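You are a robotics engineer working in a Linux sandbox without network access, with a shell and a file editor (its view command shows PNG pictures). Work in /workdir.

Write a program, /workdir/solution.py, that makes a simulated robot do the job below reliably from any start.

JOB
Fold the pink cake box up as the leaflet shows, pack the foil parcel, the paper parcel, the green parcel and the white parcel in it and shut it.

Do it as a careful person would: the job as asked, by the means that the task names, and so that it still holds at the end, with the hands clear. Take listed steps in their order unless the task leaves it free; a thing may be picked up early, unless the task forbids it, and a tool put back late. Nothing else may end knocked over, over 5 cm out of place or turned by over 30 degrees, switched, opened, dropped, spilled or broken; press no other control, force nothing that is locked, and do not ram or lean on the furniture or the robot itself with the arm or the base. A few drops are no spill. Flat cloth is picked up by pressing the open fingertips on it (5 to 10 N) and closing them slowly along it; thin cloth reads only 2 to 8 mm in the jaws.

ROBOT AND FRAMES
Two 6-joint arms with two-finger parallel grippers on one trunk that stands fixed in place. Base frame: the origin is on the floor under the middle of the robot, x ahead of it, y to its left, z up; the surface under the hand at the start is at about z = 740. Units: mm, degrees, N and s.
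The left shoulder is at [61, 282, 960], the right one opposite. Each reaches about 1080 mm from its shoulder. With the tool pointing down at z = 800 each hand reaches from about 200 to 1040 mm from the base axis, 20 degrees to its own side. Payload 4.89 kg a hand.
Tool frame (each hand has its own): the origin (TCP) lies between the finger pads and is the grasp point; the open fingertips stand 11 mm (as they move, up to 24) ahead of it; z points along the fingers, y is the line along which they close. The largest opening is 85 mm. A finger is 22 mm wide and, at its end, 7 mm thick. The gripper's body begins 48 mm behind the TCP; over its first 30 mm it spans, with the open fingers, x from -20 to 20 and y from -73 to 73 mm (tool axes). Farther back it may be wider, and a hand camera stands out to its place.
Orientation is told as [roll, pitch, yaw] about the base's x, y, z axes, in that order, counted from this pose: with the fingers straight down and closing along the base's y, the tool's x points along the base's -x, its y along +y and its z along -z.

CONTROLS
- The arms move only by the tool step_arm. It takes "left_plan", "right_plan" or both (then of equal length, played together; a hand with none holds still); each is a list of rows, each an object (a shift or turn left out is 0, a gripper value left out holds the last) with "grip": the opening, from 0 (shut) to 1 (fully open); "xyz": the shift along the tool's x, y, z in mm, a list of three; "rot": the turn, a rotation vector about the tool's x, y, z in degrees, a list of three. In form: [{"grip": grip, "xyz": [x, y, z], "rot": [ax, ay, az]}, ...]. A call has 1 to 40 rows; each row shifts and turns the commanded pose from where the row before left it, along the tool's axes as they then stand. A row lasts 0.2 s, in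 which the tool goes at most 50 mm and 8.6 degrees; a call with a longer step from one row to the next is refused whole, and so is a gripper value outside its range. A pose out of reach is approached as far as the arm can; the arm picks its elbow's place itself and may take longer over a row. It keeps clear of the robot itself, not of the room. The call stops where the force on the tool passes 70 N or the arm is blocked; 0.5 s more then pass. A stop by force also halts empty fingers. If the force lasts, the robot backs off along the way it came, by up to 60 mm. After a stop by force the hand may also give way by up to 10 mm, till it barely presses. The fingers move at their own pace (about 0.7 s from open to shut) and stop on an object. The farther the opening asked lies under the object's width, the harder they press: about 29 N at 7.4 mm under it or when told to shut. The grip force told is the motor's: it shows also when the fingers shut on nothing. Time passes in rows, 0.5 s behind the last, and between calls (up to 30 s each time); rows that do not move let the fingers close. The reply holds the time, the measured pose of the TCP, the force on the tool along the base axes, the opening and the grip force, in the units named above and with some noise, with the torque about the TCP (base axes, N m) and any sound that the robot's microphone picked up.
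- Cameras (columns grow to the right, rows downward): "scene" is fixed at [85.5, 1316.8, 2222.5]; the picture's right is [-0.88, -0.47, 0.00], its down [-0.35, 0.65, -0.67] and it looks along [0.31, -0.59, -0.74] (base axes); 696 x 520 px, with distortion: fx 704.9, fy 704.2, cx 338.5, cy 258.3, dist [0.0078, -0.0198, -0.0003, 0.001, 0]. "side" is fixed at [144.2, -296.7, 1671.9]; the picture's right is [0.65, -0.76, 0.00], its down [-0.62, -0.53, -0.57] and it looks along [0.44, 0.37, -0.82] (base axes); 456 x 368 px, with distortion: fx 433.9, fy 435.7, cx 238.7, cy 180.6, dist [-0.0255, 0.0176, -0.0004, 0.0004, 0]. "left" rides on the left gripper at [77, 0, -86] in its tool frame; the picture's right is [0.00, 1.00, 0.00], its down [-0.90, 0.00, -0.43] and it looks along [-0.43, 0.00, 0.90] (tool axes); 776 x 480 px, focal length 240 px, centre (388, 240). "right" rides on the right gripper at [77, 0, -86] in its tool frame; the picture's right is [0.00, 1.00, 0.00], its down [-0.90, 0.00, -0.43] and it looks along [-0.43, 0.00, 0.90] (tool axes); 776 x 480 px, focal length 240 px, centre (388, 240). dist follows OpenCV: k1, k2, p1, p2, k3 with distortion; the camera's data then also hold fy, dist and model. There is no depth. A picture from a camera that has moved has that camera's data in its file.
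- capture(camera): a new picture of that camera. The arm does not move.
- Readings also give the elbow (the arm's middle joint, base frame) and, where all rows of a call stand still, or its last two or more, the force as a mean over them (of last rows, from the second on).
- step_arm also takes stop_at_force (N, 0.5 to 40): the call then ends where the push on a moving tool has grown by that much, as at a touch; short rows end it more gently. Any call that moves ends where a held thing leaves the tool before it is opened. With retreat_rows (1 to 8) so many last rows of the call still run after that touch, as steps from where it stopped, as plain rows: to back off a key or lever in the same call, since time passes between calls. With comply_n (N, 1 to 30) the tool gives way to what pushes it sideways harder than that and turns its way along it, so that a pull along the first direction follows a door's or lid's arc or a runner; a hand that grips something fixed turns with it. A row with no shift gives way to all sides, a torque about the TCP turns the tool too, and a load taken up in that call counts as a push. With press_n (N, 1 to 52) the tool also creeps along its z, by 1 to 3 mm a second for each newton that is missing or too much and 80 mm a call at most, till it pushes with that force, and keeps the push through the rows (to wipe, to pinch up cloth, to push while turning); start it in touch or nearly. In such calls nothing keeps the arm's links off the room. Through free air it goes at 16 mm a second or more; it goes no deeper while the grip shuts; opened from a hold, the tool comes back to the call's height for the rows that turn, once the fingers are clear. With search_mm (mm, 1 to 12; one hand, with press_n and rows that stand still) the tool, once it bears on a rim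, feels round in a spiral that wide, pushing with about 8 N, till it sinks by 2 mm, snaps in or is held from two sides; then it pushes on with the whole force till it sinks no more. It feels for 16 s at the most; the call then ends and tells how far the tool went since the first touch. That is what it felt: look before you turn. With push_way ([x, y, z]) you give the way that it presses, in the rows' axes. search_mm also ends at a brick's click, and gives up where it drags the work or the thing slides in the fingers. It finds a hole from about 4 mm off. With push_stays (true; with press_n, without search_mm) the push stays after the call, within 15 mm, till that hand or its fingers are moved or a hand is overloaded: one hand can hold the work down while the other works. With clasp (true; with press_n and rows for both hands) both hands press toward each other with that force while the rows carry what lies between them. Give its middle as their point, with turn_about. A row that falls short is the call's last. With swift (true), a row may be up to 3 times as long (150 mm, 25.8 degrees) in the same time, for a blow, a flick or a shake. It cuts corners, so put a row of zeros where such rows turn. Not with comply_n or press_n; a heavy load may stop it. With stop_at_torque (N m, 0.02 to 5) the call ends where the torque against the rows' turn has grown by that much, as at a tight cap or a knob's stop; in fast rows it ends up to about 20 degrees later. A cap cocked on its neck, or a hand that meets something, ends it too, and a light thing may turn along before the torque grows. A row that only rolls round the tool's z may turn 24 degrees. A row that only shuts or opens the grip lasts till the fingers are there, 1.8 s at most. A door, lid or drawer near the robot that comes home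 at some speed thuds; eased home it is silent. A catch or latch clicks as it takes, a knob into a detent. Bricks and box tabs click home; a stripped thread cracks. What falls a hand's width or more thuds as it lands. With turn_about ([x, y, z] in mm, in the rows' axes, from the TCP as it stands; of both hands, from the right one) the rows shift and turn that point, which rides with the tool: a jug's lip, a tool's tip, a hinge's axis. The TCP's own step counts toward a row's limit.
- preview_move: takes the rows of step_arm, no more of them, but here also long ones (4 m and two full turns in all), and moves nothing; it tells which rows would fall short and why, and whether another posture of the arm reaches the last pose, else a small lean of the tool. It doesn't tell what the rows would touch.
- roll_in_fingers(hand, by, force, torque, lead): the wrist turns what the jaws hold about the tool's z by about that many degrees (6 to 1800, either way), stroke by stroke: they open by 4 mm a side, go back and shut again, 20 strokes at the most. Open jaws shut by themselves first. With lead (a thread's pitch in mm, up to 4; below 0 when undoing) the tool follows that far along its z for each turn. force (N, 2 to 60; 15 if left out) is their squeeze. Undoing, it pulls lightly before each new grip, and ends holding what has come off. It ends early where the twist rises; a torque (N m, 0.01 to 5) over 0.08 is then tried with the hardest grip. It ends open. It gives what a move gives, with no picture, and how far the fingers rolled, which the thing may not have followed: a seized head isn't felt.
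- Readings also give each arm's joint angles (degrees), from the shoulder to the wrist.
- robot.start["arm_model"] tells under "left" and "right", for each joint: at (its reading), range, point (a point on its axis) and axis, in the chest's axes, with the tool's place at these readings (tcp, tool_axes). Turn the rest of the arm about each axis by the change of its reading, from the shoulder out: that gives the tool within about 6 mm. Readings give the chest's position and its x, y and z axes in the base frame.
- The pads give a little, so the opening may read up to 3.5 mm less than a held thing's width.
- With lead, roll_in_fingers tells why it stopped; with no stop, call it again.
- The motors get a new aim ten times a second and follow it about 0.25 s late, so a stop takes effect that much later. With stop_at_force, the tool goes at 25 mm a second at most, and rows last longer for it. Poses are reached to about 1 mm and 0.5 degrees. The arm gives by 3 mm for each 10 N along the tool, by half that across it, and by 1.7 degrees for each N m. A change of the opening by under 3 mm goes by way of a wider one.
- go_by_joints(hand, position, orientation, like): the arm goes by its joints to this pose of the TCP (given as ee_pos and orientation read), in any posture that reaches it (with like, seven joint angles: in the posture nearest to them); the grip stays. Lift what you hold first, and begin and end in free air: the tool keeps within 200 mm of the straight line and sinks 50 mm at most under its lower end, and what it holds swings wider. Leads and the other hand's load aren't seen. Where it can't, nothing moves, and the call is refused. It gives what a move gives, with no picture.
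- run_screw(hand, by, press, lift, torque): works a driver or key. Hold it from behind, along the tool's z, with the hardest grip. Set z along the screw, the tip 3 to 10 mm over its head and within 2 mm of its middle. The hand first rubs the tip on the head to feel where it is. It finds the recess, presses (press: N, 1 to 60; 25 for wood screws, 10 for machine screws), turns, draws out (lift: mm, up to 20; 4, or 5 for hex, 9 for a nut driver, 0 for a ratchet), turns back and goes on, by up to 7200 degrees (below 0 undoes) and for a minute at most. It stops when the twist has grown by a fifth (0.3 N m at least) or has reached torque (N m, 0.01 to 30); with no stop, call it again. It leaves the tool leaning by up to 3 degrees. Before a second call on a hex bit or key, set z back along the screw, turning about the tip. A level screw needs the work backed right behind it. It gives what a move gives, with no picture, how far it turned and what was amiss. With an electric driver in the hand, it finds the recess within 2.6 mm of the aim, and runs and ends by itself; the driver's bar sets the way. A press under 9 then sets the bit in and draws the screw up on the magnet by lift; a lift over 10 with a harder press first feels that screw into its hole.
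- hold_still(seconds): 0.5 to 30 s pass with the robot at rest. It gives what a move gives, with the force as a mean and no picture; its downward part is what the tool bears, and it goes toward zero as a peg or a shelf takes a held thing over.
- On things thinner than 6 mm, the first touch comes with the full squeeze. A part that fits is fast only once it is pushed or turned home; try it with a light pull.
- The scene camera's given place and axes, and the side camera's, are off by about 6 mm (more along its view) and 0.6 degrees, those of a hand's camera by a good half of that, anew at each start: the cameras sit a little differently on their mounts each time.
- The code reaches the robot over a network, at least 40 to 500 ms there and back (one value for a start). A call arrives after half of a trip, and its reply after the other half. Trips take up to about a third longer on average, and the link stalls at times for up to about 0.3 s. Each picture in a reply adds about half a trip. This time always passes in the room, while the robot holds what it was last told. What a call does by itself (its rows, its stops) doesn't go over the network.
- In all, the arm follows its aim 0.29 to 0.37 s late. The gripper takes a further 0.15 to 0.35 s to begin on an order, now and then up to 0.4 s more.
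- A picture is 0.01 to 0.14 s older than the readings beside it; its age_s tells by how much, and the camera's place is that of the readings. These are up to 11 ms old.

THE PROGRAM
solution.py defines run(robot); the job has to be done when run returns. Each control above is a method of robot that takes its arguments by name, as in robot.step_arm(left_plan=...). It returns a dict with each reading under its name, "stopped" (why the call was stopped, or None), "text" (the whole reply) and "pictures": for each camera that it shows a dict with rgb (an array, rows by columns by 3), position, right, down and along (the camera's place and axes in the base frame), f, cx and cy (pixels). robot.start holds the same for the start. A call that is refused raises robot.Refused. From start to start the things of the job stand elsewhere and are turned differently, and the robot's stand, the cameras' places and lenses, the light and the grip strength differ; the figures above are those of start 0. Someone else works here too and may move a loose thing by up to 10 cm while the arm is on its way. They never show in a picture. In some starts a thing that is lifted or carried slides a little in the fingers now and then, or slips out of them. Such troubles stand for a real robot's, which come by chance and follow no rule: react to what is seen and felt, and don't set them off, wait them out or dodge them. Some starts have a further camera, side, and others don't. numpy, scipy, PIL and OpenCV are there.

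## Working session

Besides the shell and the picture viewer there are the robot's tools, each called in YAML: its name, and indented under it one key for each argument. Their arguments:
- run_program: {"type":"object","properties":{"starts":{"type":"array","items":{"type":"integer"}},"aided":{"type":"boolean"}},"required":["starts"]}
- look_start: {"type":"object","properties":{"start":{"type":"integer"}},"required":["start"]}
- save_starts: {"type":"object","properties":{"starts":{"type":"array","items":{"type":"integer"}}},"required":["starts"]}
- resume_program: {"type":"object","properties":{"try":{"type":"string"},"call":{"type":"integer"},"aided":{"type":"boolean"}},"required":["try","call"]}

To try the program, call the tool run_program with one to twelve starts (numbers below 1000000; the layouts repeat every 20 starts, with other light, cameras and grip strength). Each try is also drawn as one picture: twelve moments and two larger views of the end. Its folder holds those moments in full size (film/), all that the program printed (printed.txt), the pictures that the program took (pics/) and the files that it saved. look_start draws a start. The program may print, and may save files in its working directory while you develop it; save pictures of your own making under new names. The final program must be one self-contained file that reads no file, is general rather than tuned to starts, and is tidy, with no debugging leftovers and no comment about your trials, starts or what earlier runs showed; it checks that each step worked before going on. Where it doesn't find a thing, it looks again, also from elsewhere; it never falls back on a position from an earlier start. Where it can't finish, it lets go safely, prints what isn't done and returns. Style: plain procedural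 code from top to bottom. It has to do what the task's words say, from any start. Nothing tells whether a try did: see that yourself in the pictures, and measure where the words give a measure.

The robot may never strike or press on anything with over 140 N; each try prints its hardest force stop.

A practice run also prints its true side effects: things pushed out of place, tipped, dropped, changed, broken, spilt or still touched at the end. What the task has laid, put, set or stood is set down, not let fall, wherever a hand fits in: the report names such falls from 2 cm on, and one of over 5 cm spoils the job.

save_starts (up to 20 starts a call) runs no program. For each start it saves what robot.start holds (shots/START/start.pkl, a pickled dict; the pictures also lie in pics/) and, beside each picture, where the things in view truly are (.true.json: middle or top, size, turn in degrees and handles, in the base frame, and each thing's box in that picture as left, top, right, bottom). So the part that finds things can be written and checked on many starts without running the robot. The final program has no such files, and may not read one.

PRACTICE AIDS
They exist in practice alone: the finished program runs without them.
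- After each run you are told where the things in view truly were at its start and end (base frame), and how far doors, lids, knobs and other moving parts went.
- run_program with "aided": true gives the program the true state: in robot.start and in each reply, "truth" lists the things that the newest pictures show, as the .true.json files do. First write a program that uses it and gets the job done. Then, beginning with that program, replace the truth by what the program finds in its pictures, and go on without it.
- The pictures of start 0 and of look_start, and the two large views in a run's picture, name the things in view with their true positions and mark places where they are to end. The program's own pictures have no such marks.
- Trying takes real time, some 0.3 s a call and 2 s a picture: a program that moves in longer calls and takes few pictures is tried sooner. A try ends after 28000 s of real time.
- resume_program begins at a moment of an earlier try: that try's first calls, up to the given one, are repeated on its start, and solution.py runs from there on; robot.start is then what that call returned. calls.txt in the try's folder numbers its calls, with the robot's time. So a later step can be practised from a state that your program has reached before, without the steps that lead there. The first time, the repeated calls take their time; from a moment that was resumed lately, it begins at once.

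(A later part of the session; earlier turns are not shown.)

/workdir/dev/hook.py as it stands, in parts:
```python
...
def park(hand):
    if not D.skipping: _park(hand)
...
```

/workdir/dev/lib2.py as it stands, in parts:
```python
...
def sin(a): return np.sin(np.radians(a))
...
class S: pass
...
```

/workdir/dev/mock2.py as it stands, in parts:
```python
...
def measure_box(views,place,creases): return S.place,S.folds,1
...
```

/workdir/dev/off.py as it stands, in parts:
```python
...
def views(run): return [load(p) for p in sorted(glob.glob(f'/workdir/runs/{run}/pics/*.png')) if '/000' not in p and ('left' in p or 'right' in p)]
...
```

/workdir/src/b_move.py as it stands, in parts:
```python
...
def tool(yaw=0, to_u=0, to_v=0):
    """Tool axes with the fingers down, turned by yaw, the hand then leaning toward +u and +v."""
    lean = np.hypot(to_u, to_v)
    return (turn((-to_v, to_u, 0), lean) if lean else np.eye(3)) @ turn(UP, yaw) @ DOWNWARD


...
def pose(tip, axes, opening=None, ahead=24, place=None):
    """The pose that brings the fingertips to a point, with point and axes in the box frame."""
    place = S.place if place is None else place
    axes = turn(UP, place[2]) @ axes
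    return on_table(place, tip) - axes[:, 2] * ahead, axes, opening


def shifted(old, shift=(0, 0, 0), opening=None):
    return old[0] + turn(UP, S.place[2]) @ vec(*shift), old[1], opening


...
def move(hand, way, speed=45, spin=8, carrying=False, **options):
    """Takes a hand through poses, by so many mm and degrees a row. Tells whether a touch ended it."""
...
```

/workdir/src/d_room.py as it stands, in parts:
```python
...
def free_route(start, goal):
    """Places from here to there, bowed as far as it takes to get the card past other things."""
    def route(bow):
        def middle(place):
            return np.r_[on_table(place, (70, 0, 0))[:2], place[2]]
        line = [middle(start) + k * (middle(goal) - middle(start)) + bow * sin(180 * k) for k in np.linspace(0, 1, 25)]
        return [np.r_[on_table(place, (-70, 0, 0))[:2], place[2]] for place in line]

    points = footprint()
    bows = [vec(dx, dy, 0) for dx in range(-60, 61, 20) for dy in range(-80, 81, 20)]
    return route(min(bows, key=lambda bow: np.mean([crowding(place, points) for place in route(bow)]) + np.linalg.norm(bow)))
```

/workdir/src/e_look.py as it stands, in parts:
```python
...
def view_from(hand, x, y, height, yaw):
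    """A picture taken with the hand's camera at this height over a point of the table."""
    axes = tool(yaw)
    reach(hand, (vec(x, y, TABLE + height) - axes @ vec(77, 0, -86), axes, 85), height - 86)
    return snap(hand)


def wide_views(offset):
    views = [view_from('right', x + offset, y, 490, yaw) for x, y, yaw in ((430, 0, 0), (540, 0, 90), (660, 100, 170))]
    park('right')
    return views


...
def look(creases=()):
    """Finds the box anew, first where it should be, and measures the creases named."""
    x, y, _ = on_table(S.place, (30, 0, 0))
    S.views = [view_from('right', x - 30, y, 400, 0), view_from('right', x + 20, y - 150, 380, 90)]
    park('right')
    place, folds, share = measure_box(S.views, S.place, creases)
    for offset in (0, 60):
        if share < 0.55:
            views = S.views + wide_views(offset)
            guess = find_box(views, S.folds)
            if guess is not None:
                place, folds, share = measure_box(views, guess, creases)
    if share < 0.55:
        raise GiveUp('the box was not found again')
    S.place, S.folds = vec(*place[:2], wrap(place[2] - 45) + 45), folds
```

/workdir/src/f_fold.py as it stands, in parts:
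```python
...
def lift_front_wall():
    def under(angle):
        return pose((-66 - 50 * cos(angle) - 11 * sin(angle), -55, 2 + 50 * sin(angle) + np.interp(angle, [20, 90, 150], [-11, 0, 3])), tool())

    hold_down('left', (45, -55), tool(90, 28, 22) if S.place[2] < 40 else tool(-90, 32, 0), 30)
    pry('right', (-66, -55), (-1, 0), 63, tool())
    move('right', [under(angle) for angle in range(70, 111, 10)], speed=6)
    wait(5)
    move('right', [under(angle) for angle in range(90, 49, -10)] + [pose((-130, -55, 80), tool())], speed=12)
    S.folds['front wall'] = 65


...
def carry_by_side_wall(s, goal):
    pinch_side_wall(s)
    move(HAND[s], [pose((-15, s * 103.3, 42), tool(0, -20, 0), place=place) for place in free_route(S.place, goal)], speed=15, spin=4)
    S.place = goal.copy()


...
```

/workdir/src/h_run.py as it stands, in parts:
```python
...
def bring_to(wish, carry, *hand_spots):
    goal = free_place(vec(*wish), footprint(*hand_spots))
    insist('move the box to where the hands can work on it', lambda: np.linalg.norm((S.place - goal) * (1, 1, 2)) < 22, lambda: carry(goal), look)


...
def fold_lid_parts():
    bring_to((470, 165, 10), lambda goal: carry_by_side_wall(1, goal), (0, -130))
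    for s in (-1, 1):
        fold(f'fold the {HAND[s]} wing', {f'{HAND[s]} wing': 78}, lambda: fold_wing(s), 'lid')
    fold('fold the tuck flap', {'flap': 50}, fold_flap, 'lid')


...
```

```bash
cd /workdir; python3 - <<'E'
s=open('/workdir/src/e_look.py').read()
s=s.replace("""    S.views = [view_from('right', x - 30, y, 400, 0), view_from('right', x + 20, y - 150, 380, 90)]
    park('right')
    place, folds, share = measure_box(S.views, S.place, creases)
""","""    views = [view_from('left', x - 30, y, 400, 0)]
    park('left')
    views.append(view_from('right', x, y - 190, 370, 90))
    park('right')
    place, folds, share = measure_box(views, S.place, creases)
""").replace("views = S.views + wide_views(offset)","views = views + wide_views(offset)")
open('/workdir/src/e_look.py','w').write(s)
E
export OMP_NUM_THREADS=1 OPENBLAS_NUM_THREADS=1; (python3 dev/mock2.py 0 1 2 3 4 5 6 7 8 9 > /tmp/m1.txt &  python3 dev/mock2.py 10 11 12 13 14 15 16 17 18 19 > /tmp/m2.txt; wait); cat /tmp/m1.txt /tmp/m2.txt | uniq | cut -c1-200
```

```text
layout 0
   route [597. 233.  -9.] -> [480. 250. -20.] mid [538. 242. -14.] crowd [0. 0. 0. 0. 0. 0. 0.]
   route [479. 251. -20.] -> [510. 280.   0.] mid [493. 265. -10.] crowd [0. 0. 0. 0. 0. 0. 0.]
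   route [510. 280.   0.] -> [520. 200.   0.] mid [515. 240.   0.] crowd [0. 0. 0. 0. 0. 0. 0.]
   route [520. 200.   0.] -> [470. 165.  10.] mid [495. 182.   5.] crowd [0. 0. 0. 0. 0. 0. 0.]
The box is folded, packed and shut.
layout 1
   route [455. 231.  55.] -> [480. 260. -20.] mid [454. 241.  18.] crowd [ 0.  8.  1. 45.  4.  0.  0.]
   route [479. 261. -20.] -> [510. 280.   0.] mid [493. 270. -10.] crowd [0. 0. 0. 0. 0. 0. 0.]
   route [510. 280.   0.] -> [520. 200.   0.] mid [515. 240.   0.] crowd [0. 0. 0. 0. 0. 0. 0.]
   route [520. 200.   0.] -> [470. 165.  10.] mid [495. 182.   5.] crowd [0. 0. 0. 0. 0. 0. 0.]
The box is folded, packed and shut.
layout 2
   lift the front wall | pry 9 {'gap': (24, 'upper', 'w3')}
   lift the front wall | insist 14 {'gap': (4, 'upper', 'w3')}
   lift the front wall | insist 14 {'gap': (8, 'upper', 'w3')}
   lift the front wall | insist 14 {'gap': (13, 'upper', 'w3')}
   lift the front wall | insist 14 {'gap': (13, 'upper', 'cam')}
   lift the front wall | insist 14 {'gap': (12, 'upper', 'cam')}
   route [418. 221. -25.] -> [480. 240. -20.] mid [449. 231. -22.] crowd [192. 115.  11.   0.   0.   0.   0.]
   route [479. 241. -20.] -> [510. 280.   0.] mid [493. 260. -10.] crowd [0. 0. 0. 0. 0. 0. 0.]
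   route [510. 280.   0.] -> [520. 200.   0.] mid [515. 240.   0.] crowd [0. 0. 0. 0. 0. 0. 0.]
   route [520. 200.   0.] -> [470. 165.  10.] mid [495. 182.   5.] crowd [0. 0. 0. 0. 0. 0. 0.]
The box is folded, packed and shut.
layout 3
   route [472. 271.   7.] -> [480. 300. -10.] mid [475. 285.  -2.] crowd [0. 0. 0. 0. 0. 0. 0.]
   route [478. 300. -10.] -> [510. 290.   0.] mid [494. 295.  -5.] crowd [0. 0. 0. 0. 0. 0. 0.]
   route [510. 290.   0.] -> [520. 200.   0.] mid [515. 245.   0.] crowd [0. 0. 0. 0. 0. 0. 0.]
   route [520. 200.   0.] -> [470. 165.  10.] mid [495. 182.   5.] crowd [0. 0. 0. 0. 0. 0. 0.]
The box is folded, packed and shut.
layout 4
   lift the front wall | insist 14 {'gap': (13, 'elbow', 'w3')}
   lift the front wall | insist 14 {'gap': (11, 'elbow', 'w3')}
   lift the front wall | insist 14 {'gap': (27, 'elbow', 'w3')}
   route [557. 200. -23.] -> [480. 250. -15.] mid [519. 225. -19.] crowd [0. 0. 0. 0. 0. 0. 0.]
   route [478. 250. -15.] -> [510. 280.   0.] mid [494. 265.  -8.] crowd [0. 0. 0. 0. 0. 0. 0.]
   route [510. 280.   0.] -> [520. 200.   0.] mid [515. 240.   0.] crowd [0. 0. 0. 0. 0. 0. 0.]
   route [520. 200.   0.] -> [470. 165.  10.] mid [495. 182.   5.] crowd [0. 0. 0. 0. 0. 0. 0.]
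The box is folded, packed and shut.
layout 5
   route [432. 199.  -1.] -> [480. 240. -20.] mid [455. 220. -10.] crowd [0. 0. 0. 0. 0. 0. 0.]
   route [479. 241. -20.] -> [510. 280.   0.] mid [493. 260. -10.] crowd [0. 0. 0. 0. 0. 0. 0.]
   route [510. 280.   0.] -> [520. 200.   0.] mid [515. 240.   0.] crowd [0. 0. 0. 0. 0. 0. 0.]
   route [520. 200.   0.] -> [470. 165.  10.] mid [495. 182.   5.] crowd [0. 0. 0. 0. 0. 0. 0.]
The box is folded, packed and shut.
layout 6
   route [532. 259.  16.] -> [480. 250. -20.] mid [502. 254.  -2.] crowd [0. 0. 0. 0. 0. 0. 0.]
   route [479. 251. -20.] -> [510. 280.   0.] mid [493. 265. -10.] crowd [0. 0. 0. 0. 0. 0. 0.]
   route [510. 280.   0.] -> [520. 200.   0.] mid [515. 240.   0.] crowd [0. 0. 0. 0. 0. 0. 0.]
   route [520. 200.   0.] -> [470. 165.  10.] mid [495. 182.   5.] crowd [0. 0. 0. 0. 0. 0. 0.]
The box is folded, packed and shut.
layout 7
   route [570. 226.  99.] -> [480. 280. -10.] mid [444. 253.  44.] crowd [ 0.  0.  0.  0.  5. 78.  0.]
   route [478. 280. -10.] -> [510. 310.   0.] mid [494. 295.  -5.] crowd [0. 0. 0. 0. 0. 0. 0.]
   route [510. 310.   0.] -> [520. 200.   0.] mid [515. 255.   0.] crowd [0. 0. 0. 0. 0. 0. 0.]
   route [520. 200.   0.] -> [470. 175.  10.] mid [495. 187.   5.] crowd [0. 0. 0. 0. 0. 0. 0.]
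The box is folded, packed and shut.
layout 8
   route [475. 173.   2.] -> [480. 210. -25.] mid [436. 152. -12.] crowd [726. 232.   0.   0.   0.   0.   0.]
   route [479. 211. -25.] -> [510. 280.   0.] mid [493. 246. -12.] crowd [0. 0. 0. 0. 0. 0. 0.]
   route [510. 280.   0.] -> [520. 200.   0.] mid [515. 240.   0.] crowd [0. 0. 0. 0. 0. 0. 0.]
   route [520. 200.   0.] -> [470. 165.  10.] mid [495. 182.   5.] crowd [0. 0. 0. 0. 0. 0. 0.]
The box is folded, packed and shut.
layout 9
   lift the front wall | insist 14 {'gap': (17, 'upper', 'w3')}
   lift the front wall | insist 14 {'gap': (20, 'upper', 'w3')}
   lift the front wall | insist 14 {'gap': (22, 'upper', 'w3')}
   route [463. 174. -30.] -> [470. 230. -20.] mid [466. 202. -25.] crowd [176.  11.   0.   0.   0.   0.   1.]
   route [469. 231. -20.] -> [510. 280.   0.] mid [488. 255. -10.] crowd [0. 0. 0. 0. 0. 0. 0.]
   fold in the left ears | fold_ear 121 {'left leaflet': (10, 'cam')}
   route [510. 280.   0.] -> [520. 200.   0.] mid [515. 240.   0.] crowd [0. 0. 0. 0. 0. 0. 0.]
   route [520. 200.   0.] -> [470. 165.  10.] mid [495. 182.   5.] crowd [0. 0. 0. 0. 0. 0. 0.]
The box is folded, packed and shut.
layout 10
   route [562. 227. 125.] -> [480. 290. -10.] mid [438. 242.  58.] crowd [  0.   0.   0.  81. 266.  16.   0.]
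   route [478. 290. -10.] -> [500. 290.  -5.] mid [489. 290.  -8.] crowd [0. 1. 2. 2. 1. 1. 0.]
   route [500. 290.  -5.] -> [520. 210.   0.] mid [510. 250.  -2.] crowd [0. 0. 0. 0. 0. 0. 0.]
   route [520. 210.   0.] -> [470. 185.  10.] mid [495. 197.   5.] crowd [0. 0. 0. 0. 0. 0. 0.]
   fold the right wing | bend_by_fork 235 {'right reach': (-4,), 'right joint': (-15, 2)}
   fold the right wing | bend_by_fork 237 {'right reach': (-6,), 'right joint': (2, 2)}
The box is folded, packed and shut.
layout 11
   lift the front wall | pry 9 {'gap': (26, 'upper', 'w2')}
   lift the front wall | insist 14 {'gap': (6, 'upper', 'w3')}
   lift the front wall | insist 14 {'gap': (10, 'upper', 'w3')}
   lift the front wall | insist 14 {'gap': (16, 'upper', 'w3')}
   route [463. 303. -13.] -> [480. 260. -15.] mid [472. 282. -14.] crowd [0. 0. 0. 0. 0. 0. 0.]
   route [478. 260. -15.] -> [510. 290.   0.] mid [494. 275.  -8.] crowd [0. 0. 0. 0. 0. 0. 0.]
   route [510. 290.   0.] -> [520. 200.   0.] mid [515. 245.   0.] crowd [0. 0. 0. 0. 0. 0. 0.]
   route [520. 200.   0.] -> [470. 165.  10.] mid [495. 182.   5.] crowd [0. 0. 0. 0. 0. 0. 0.]
The box is folded, packed and shut.
layout 12
   lift the front wall | pry 9 {'gap': (27, 'upper', 'w1')}
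   lift the front wall | insist 14 {'gap': (2, 'upper', 'w1')}
   lift the front wall | insist 14 {'gap': (5, 'upper', 'w1')}
   lift the front wall | insist 14 {'gap': (7, 'upper', 'w1')}
   lift the front wall | insist 14 {'gap': (20, 'upper', 'w1')}
   route [496. 270. -31.] -> [490. 270. -10.] mid [492. 270. -20.] crowd [70.  7.  0.  0.  0.  0.  0.]
   route [488. 270. -10.] -> [510. 280.   0.] mid [499. 275.  -5.] crowd [0. 0. 0. 0. 0. 0. 0.]
   route [510. 280.   0.] -> [520. 200.   0.] mid [515. 240.   0.] crowd [0. 0. 0. 0. 0. 0. 0.]
   route [520. 200.   0.] -> [470. 165.  10.] mid [495. 182.   5.] crowd [0. 0. 0. 0. 0. 0. 0.]
The box is folded, packed and shut.
layout 13
   lift the front wall | insist 14 {'gap': (20, 'upper', 'w3')}
   lift the front wall | insist 14 {'gap': (23, 'upper', 'w3')}
   route [406. 118. -34.] -> [470. 220. -25.] mid [438. 229. -30.] crowd [1430.  128.    0.    0.    0.    5.    2.]
   route [469. 221. -25.] -> [510. 280.   0.] mid [488. 251. -12.] crowd [0. 0. 0. 0. 0. 0. 0.]
   route [510. 280.   0.] -> [520. 200.   0.] mid [515. 240.   0.] crowd [0. 0. 0. 0. 0. 0. 0.]
   route [520. 200.   0.] -> [470. 165.  10.] mid [495. 182.   5.] crowd [0. 0. 0. 0. 0. 0. 0.]
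The box is folded, packed and shut.
layout 14
   lift the front wall | insist 14 {'gap': (7, 'upper', 'w3')}
   lift the front wall | insist 14 {'gap': (10, 'upper', 'w3')}
   lift the front wall | insist 14 {'gap': (16, 'upper', 'w3')}
   lift the front wall | insist 14 {'gap': (25, 'upper', 'cam')}
   lift the front wall | insist 14 {'gap': (27, 'upper', 'cam')}
   route [452. 267. -18.] -> [480. 260. -20.] mid [466. 263. -19.] crowd [0. 0. 0. 0. 0. 0. 0.]
   route [479. 261. -20.] -> [510. 280.   5.] mid [493. 270.  -8.] crowd [0. 0. 0. 0. 0. 0. 0.]
   fold in the left ears | fold_ear 122 {'left leaflet': (13, 'cam')}
   route [510. 280.   5.] -> [520. 200.   0.] mid [515. 240.   2.] crowd [0. 0. 0. 0. 0. 0. 0.]
   route [520. 200.   0.] -> [470. 165.  10.] mid [495. 182.   5.] crowd [0. 0. 0. 0. 0. 0. 0.]
The box is folded, packed and shut.
layout 15
   lift the front wall | insist 14 {'gap': (9, 'upper', 'w3')}
   lift the front wall | insist 14 {'gap': (12, 'upper', 'w3')}
   lift the front wall | insist 14 {'gap': (19, 'upper', 'w3')}
   lift the front wall | insist 14 {'gap': (27, 'upper', 'cam')}
   lift the front wall | insist 14 {'gap': (26, 'upper', 'cam')}
   route [432. 227. -21.] -> [480. 240. -20.] mid [456. 233. -20.] crowd [109.  40.  10.   1.   0.   0.   0.]
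   route [479. 241. -20.] -> [510. 280.   0.] mid [493. 260. -10.] crowd [0. 0. 0. 0. 0. 0. 0.]
   fold in the left ears | fold_ear 121 {'left leaflet': (9, 'cam')}
   fold in the left ears | fold_ear 122 {'left leaflet': (9, 'cam')}
   route [510. 280.   0.] -> [520. 200.   0.] mid [515. 240.   0.] crowd [0. 0. 0. 0. 0. 0. 0.]
   route [520. 200.   0.] -> [470. 165.  10.] mid [495. 182.   5.] crowd [0. 0. 0. 0. 0. 0. 0.]
The box is folded, packed and shut.
layout 16
   route [559. 169. 102.] -> [480. 240. -20.] mid [472. 181.  41.] crowd [ 0.  0.  0. 27. 55.  0.  0.]
   route [479. 241. -20.] -> [510. 280.   0.] mid [493. 260. -10.] crowd [0. 0. 0. 0. 0. 0. 0.]
   route [510. 280.   0.] -> [520. 200.   0.] mid [515. 240.   0.] crowd [0. 0. 0. 0. 0. 0. 0.]
   route [520. 200.   0.] -> [470. 165.  10.] mid [495. 182.   5.] crowd [0. 0. 0. 0. 0. 0. 0.]
The box is folded, packed and shut.
layout 17
   route [443. 175. -16.] -> [480. 240. -20.] mid [462. 208. -18.] crowd [0. 0. 0. 0. 0. 0. 0.]
   route [479. 241. -20.] -> [510. 280.   0.] mid [493. 260. -10.] crowd [0. 0. 0. 0. 0. 0. 0.]
   route [510. 280.   0.] -> [520. 200.   0.] mid [515. 240.   0.] crowd [0. 0. 0. 0. 0. 0. 0.]
   route [520. 200.   0.] -> [470. 165.  10.] mid [495. 182.   5.] crowd [0. 0. 0. 0. 0. 0. 0.]
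The box is folded, packed and shut.
layout 18
   route [545. 178.  90.] -> [480. 240. -20.] mid [428. 172.  35.] crowd [224.   4.  49.   0.   0.   0.   0.]
   route [479. 241. -20.] -> [510. 280.   0.] mid [493. 260. -10.] crowd [0. 0. 0. 0. 0. 0. 0.]
   route [510. 280.   0.] -> [520. 200.   0.] mid [515. 240.   0.] crowd [0. 0. 0. 0. 0. 0. 0.]
   route [520. 200.   0.] -> [470. 165.  10.] mid [495. 182.   5.] crowd [0. 0. 0. 0. 0. 0. 0.]
The box is folded, packed and shut.
layout 19
   lift the front wall | insist 14 {'gap': (8, 'upper', 'w2')}
   lift the front wall | insist 14 {'gap': (9, 'upper', 'w2')}
   lift the front wall | insist 14 {'gap': (23, 'upper', 'w2')}
   route [540. 268. -26.] -> [480. 260. -20.] mid [510. 264. -23.] crowd [0. 0. 0. 0. 0. 0. 0.]
   route [479. 261. -20.] -> [510. 280.   0.] mid [493. 270. -10.] crowd [0. 0. 0. 0. 0. 0. 0.]
   route [510. 280.   0.] -> [520. 200.   0.] mid [515. 240.   0.] crowd [0. 0. 0. 0. 0. 0. 0.]
   route [520. 200.   0.] -> [470. 165.  10.] mid [495. 182.   5.] crowd [0. 0. 0. 0. 0. 0. 0.]
The box is folded, packed and shut.
```

```bash
cd /workdir; python3 - <<'E'
def sub(f,a,b):
    s=open('/workdir/src/'+f).read(); assert a in s,(f,a); open('/workdir/src/'+f,'w').write(s.replace(a,b))
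sub('d_room.py',"bow * sin(180 * k) for k","bow * min(1, 4 * k, 4 - 4 * k) for k")
sub('d_room.py',"for dx in range(-60, 61, 20) for dy in range(-80, 81, 20)]","for dx in range(-100, 61, 20) for dy in range(-60, 61, 15)]")
sub('d_room.py',"for place in route(bow)]) + np.linalg.norm(bow)))","for place in route(bow)]) + np.linalg.norm(bow) / 3))")
sub('f_fold.py',"+ [pose((-130, -55, 80), tool())], speed=12)\n","+ [pose((-130, -55, 80), tool())], speed=12)\n    move('right', [shifted(S.aim['right'], (0, -160 * (S.place[2] < 40), 0))])\n")
sub('h_run.py',"(470, 165, 10), lambda goal: carry_by_side_wall(1, goal), (0, -130))","(465, 162, 10), lambda goal: carry_by_side_wall(1, goal))")
sub('h_run.py',"(1, 1, 2)) < 22","(1, 1, 2)) < 16")
E
export OMP_NUM_THREADS=1 OPENBLAS_NUM_THREADS=1; (python3 dev/mock2.py 1 2 7 10 12 > /tmp/m1.txt &  python3 dev/mock2.py 11 13 16 18 19 > /tmp/m2.txt; wait); cat /tmp/m1.txt /tmp/m2.txt | uniq | grep -v "crowd \[0. 0. 0. 0. 0. 0. 0.\]" | cut -c1-200; ./mk truth
```

```text
layout 1
The box is folded, packed and shut.
layout 2
   lift the front wall | pry 9 {'gap': (24, 'upper', 'w3')}
   route [418. 221. -25.] -> [480. 240. -20.] mid [449. 261. -22.] crowd [192.   0.   0.   0.   0.   0.   0.]
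The box is folded, packed and shut.
layout 7
   route [570. 226.  99.] -> [480. 280. -10.] mid [444. 248.  44.] crowd [ 0.  0.  0.  0. 13.  4.  0.]
The box is folded, packed and shut.
layout 10
   route [562. 227. 125.] -> [480. 290. -10.] mid [398. 237.  58.] crowd [0. 0. 0. 0. 1. 0. 0.]
   route [478. 290. -10.] -> [500. 290.  -5.] mid [489. 290.  -8.] crowd [0. 1. 2. 2. 1. 1. 0.]
The box is folded, packed and shut.
layout 12
   lift the front wall | pry 9 {'gap': (27, 'upper', 'w1')}
   route [496. 270. -31.] -> [490. 270. -10.] mid [492. 270. -20.] crowd [70.  7.  0.  0.  0.  0.  0.]
The box is folded, packed and shut.
layout 11
   lift the front wall | pry 9 {'gap': (26, 'upper', 'w2')}
The box is folded, packed and shut.
layout 13
   route [406. 118. -34.] -> [470. 220. -25.] mid [418. 229. -30.] crowd [1430.   17.    0.    0.    0.   16.    2.]
The box is folded, packed and shut.
layout 16
   route [559. 169. 102.] -> [480. 240. -20.] mid [472. 166.  41.] crowd [ 0.  0.  0. 13.  5.  0.  0.]
The box is folded, packed and shut.
layout 18
   route [545. 178.  90.] -> [480. 240. -20.] mid [428. 177.  35.] crowd [224.   0.  17.   0.   0.   0.   0.]
The box is folded, packed and shut.
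layout 19
The box is folded, packed and shut.
```

run_program:
  starts: [5,18]
  aided: true

```text
start 5: the program ran to its end; ended at 1039 s after 331 calls; force stops 0; side effects: none; picture: runs/040_start5/film.png
truly, at the start (base frame, mm): pink cake box middle [451.0, 199.0, 741.0], turned -91.0 degrees; foil parcel middle [746.0, -232.0, 754.0], turned 65.0 degrees; pink cake box inside top [455.0, 199.0, 742.0], turned -91.0 degrees; paper parcel middle [689.0, -208.0, 754.0], turned 64.0 degrees; green parcel middle [632.0, -183.0, 754.0], turned 63.0 degrees; white parcel middle [575.0, -158.0, 754.0], turned 62.0 degrees; serving tray middle [660.0, -195.0, 745.0], turned 64.0 degrees; blue dish cloth middle [640.0, -497.0, 759.0], its own corners [[735.0, -558.0, 743.0], [688.0, -466.0, 742.0], [603.0, -406.0, 741.0], [599.0, -608.0, 742.0]], 26% lying open; pink cake box back wall middle [549.0, 198.0, 741.0], turned to -0.0 degrees (shut 90.0, open 0.0); pink cake box right back ear middle [546.0, 65.0, 741.0], turned to 0.0 degrees (shut 90.0, open 0.0); pink cake box lid middle [646.0, 196.0, 741.0], turned to 0.0 degrees (shut 90.0, open 0.0); pink cake box right outer wall middle [449.0, 61.0, 741.0], turned to 0.0 degrees (shut 90.0, open 0.0); pink cake box right lid wing middle [646.0, 74.0, 741.0], turned to 0.0 degrees (shut 90.0, open 0.0); pink cake box right wall top middle [448.0, 27.0, 741.0], turned to 0.0 degrees (shut 90.0, open 0.0); pink cake box left back ear middle [550.0, 331.0, 741.0], turned to 0.0 degrees (shut 90.0, open 0.0); pink cake box right inner wall middle [448.0, -7.0, 741.0], turned to 0.0 degrees (shut 90.0, open 0.0)
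truly, at the end (base frame, mm): pink cake box middle [509.0, 267.0, 741.0], turned -92.0 degrees; foil parcel middle [746.0, -232.0, 754.0], turned 65.0 degrees; pink cake box inside top [513.0, 267.0, 742.0], turned -92.0 degrees; paper parcel middle [689.0, -208.0, 754.0], turned 64.0 degrees; green parcel middle [632.0, -183.0, 754.0], turned 63.0 degrees; white parcel middle [575.0, -158.0, 754.0], turned 62.0 degrees; pink cake box left inner wall middle [516.0, 442.0, 813.0], turned to 15.8 degrees (shut 90.0, open 0.0); pink cake box left wall top middle [515.0, 423.0, 785.0], turned to 0.5 degrees (shut 90.0, open 0.0); pink cake box left lid wing middle [636.0, 384.0, 854.0], turned to 0.1 degrees (shut 90.0, open 0.0); serving tray middle [660.0, -195.0, 745.0], turned 64.0 degrees; pink cake box left front ear middle [466.0, 378.0, 779.0], turned to 79.2 degrees (shut 90.0, open 0.0); pink cake box right inner wall middle [502.0, 105.0, 791.0], turned to 59.6 degrees (shut 90.0, open 0.0); pink cake box left outer wall middle [514.0, 397.0, 762.0], turned to 41.0 degrees (shut 90.0, open 0.0); pink cake box right lid wing middle [618.0, 143.0, 860.0], turned to 24.3 degrees (shut 90.0, open 0.0); pink cake box left back ear middle [555.0, 373.0, 776.0], turned to 81.4 degrees (shut 90.0, open 0.0); pink cake box right wall top middle [501.0, 98.0, 759.0], turned to 31.7 degrees (shut 90.0, open 0.0)
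truly, parts that move: pink cake box back wall turns from 90 (shut) to 0 (open) degrees: -0 at the start, -0.1 to 158.4 on the way, 80.3 at the end; pink cake box right back ear turns from 90 (shut) to 0 (open) degrees: 0 at the start, -61.4 to 138.6 on the way, 78.2 at the end; pink cake box lid turns from 90 (shut) to 0 (open) degrees: 0 at the start, -59.5 to 7.7 on the way, -32.8 at the end; pink cake box right outer wall turns from 90 (shut) to 0 (open) degrees: 0 at the start, -1 to 90.4 on the way, 14.3 at the end; pink cake box right lid wing turns from 90 (shut) to 0 (open) degrees: 0 at the start, 0 to 54.1 on the way, 24.3 at the end; pink cake box right wall top turns from 90 (shut) to 0 (open) degrees: 0 at the start, -0.7 to 77.1 on the way, 31.7 at the end; pink cake box left back ear turns from 90 (shut) to 0 (open) degrees: 0 at the start, -34.6 to 140 on the way, 81.4 at the end; pink cake box right inner wall turns from 90 (shut) to 0 (open) degrees: 0 at the start, 0 to 124.4 on the way, 59.6 at the end
While trying to lock the right wall: the tabs did not click
While trying to move the box to where the hands can work on it: the side wall is not between the fingers
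While trying to move the box to where the hands can work on it: the side wall is not between the fingers
While trying to move the box to where the hands can work on it: the side wall is not between the fingers
Not done, nor what follows it: move the box to where the hands can work on it

start 18: the program ran to its end; ended at 1047 s after 319 calls; force stops 1, the hardest at 79 N; side effects: none; picture: runs/040_start18/film.png
truly, at the start (base frame, mm): pink cake box middle [545.0, 197.0, 741.0], turned 0.0 degrees; foil parcel middle [434.0, -179.0, 754.0], turned -87.0 degrees; pink cake box inside top [545.0, 201.0, 742.0], turned 0.0 degrees; paper parcel middle [496.0, -174.0, 754.0], turned -88.0 degrees; green parcel middle [558.0, -169.0, 754.0], turned -89.0 degrees; white parcel middle [620.0, -164.0, 754.0], turned -90.0 degrees; pink cake box right outer wall middle [683.0, 196.0, 741.0], turned to 0.0 degrees (shut 90.0, open 0.0); pink cake box right wall top middle [718.0, 196.0, 741.0], turned to 0.0 degrees (shut 90.0, open 0.0); pink cake box right back ear middle [679.0, 292.0, 741.0], turned to 0.0 degrees (shut 90.0, open 0.0); pink cake box right inner wall middle [751.0, 196.0, 741.0], turned to 0.0 degrees (shut 90.0, open 0.0); pink cake box right front ear middle [678.0, 99.0, 741.0], turned to -0.0 degrees (shut 90.0, open 0.0); serving tray middle [527.0, -172.0, 745.0], turned -88.0 degrees; pink cake box back wall middle [546.0, 295.0, 741.0], turned to -0.0 degrees (shut 90.0, open 0.0); pink cake box front wall middle [545.0, 99.0, 741.0], turned to 0.0 degrees (shut 90.0, open 0.0); pink cake box right lid wing middle [668.0, 393.0, 741.0], turned to 0.0 degrees (shut 90.0, open 0.0); pink cake box lid middle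 [546.0, 391.0, 741.0], turned to 0.0 degrees (shut 90.0, open 0.0)
truly, at the end (base frame, mm): pink cake box middle [513.0, 284.0, 741.0], turned -89.0 degrees; foil parcel middle [434.0, -179.0, 754.0], turned -87.0 degrees; pink cake box inside top [517.0, 284.0, 742.0], turned -89.0 degrees; paper parcel middle [496.0, -174.0, 754.0], turned -88.0 degrees; green parcel middle [558.0, -169.0, 754.0], turned -89.0 degrees; white parcel middle [620.0, -164.0, 754.0], turned -90.0 degrees; pink cake box left inner wall middle [509.0, 471.0, 799.0], turned to 16.0 degrees (shut 90.0, open 0.0); serving tray middle [527.0, -172.0, 745.0], turned -88.0 degrees; pink cake box left wall top middle [510.0, 447.0, 775.0], turned to 0.7 degrees (shut 90.0, open 0.0); pink cake box left lid wing middle [632.0, 409.0, 855.0], turned to 0.1 degrees (shut 90.0, open 0.0); pink cake box left front ear middle [472.0, 392.0, 773.0], turned to 80.1 degrees (shut 90.0, open 0.0); cake box leaflet middle [760.0, 593.0, 873.0], turned -77.0 degrees; pink cake box left outer wall middle [510.0, 418.0, 757.0], turned to 30.3 degrees (shut 90.0, open 0.0); pink cake box left back ear middle [553.0, 392.0, 776.0], turned to 82.7 degrees (shut 90.0, open 0.0); pink cake box right inner wall middle [516.0, 104.0, 772.0], turned to 78.3 degrees (shut 90.0, open 0.0)
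truly, parts that move: pink cake box right outer wall turns from 90 (shut) to 0 (open) degrees: 0 at the start, -0.1 to 16 on the way, 0.3 at the end; pink cake box right wall top turns from 90 (shut) to 0 (open) degrees: 0 at the start, -0.6 to 12 on the way, 1.4 at the end; pink cake box right back ear turns from 90 (shut) to 0 (open) degrees: 0 at the start, -58.7 to 140.9 on the way, 83.7 at the end; pink cake box right inner wall turns from 90 (shut) to 0 (open) degrees: 0 at the start, 0 to 132.1 on the way, 78.3 at the end; pink cake box right front ear turns from 90 (shut) to 0 (open) degrees: -0 at the start, -18.8 to 140.3 on the way, 81.1 at the end; pink cake box back wall turns from 90 (shut) to 0 (open) degrees: -0 at the start, -0.1 to 157.6 on the way, 79.5 at the end; pink cake box front wall turns from 90 (shut) to 0 (open) degrees: 0 at the start, 0 to 148.8 on the way, 86.4 at the end; pink cake box right lid wing turns from 90 (shut) to 0 (open) degrees: 0 at the start, 0 to 51.3 on the way, 22.7 at the end
While trying to lift the front wall: the right hand was stopped: stopped in row 7 (right hand): the force on the tool passed its limit at 79 N (the readings are from after the stop); the commanded pose is now the measured one
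While trying to raise the right wall: the finger did not get under the side wall
Not done, nor what follows it: raise the right wall
```

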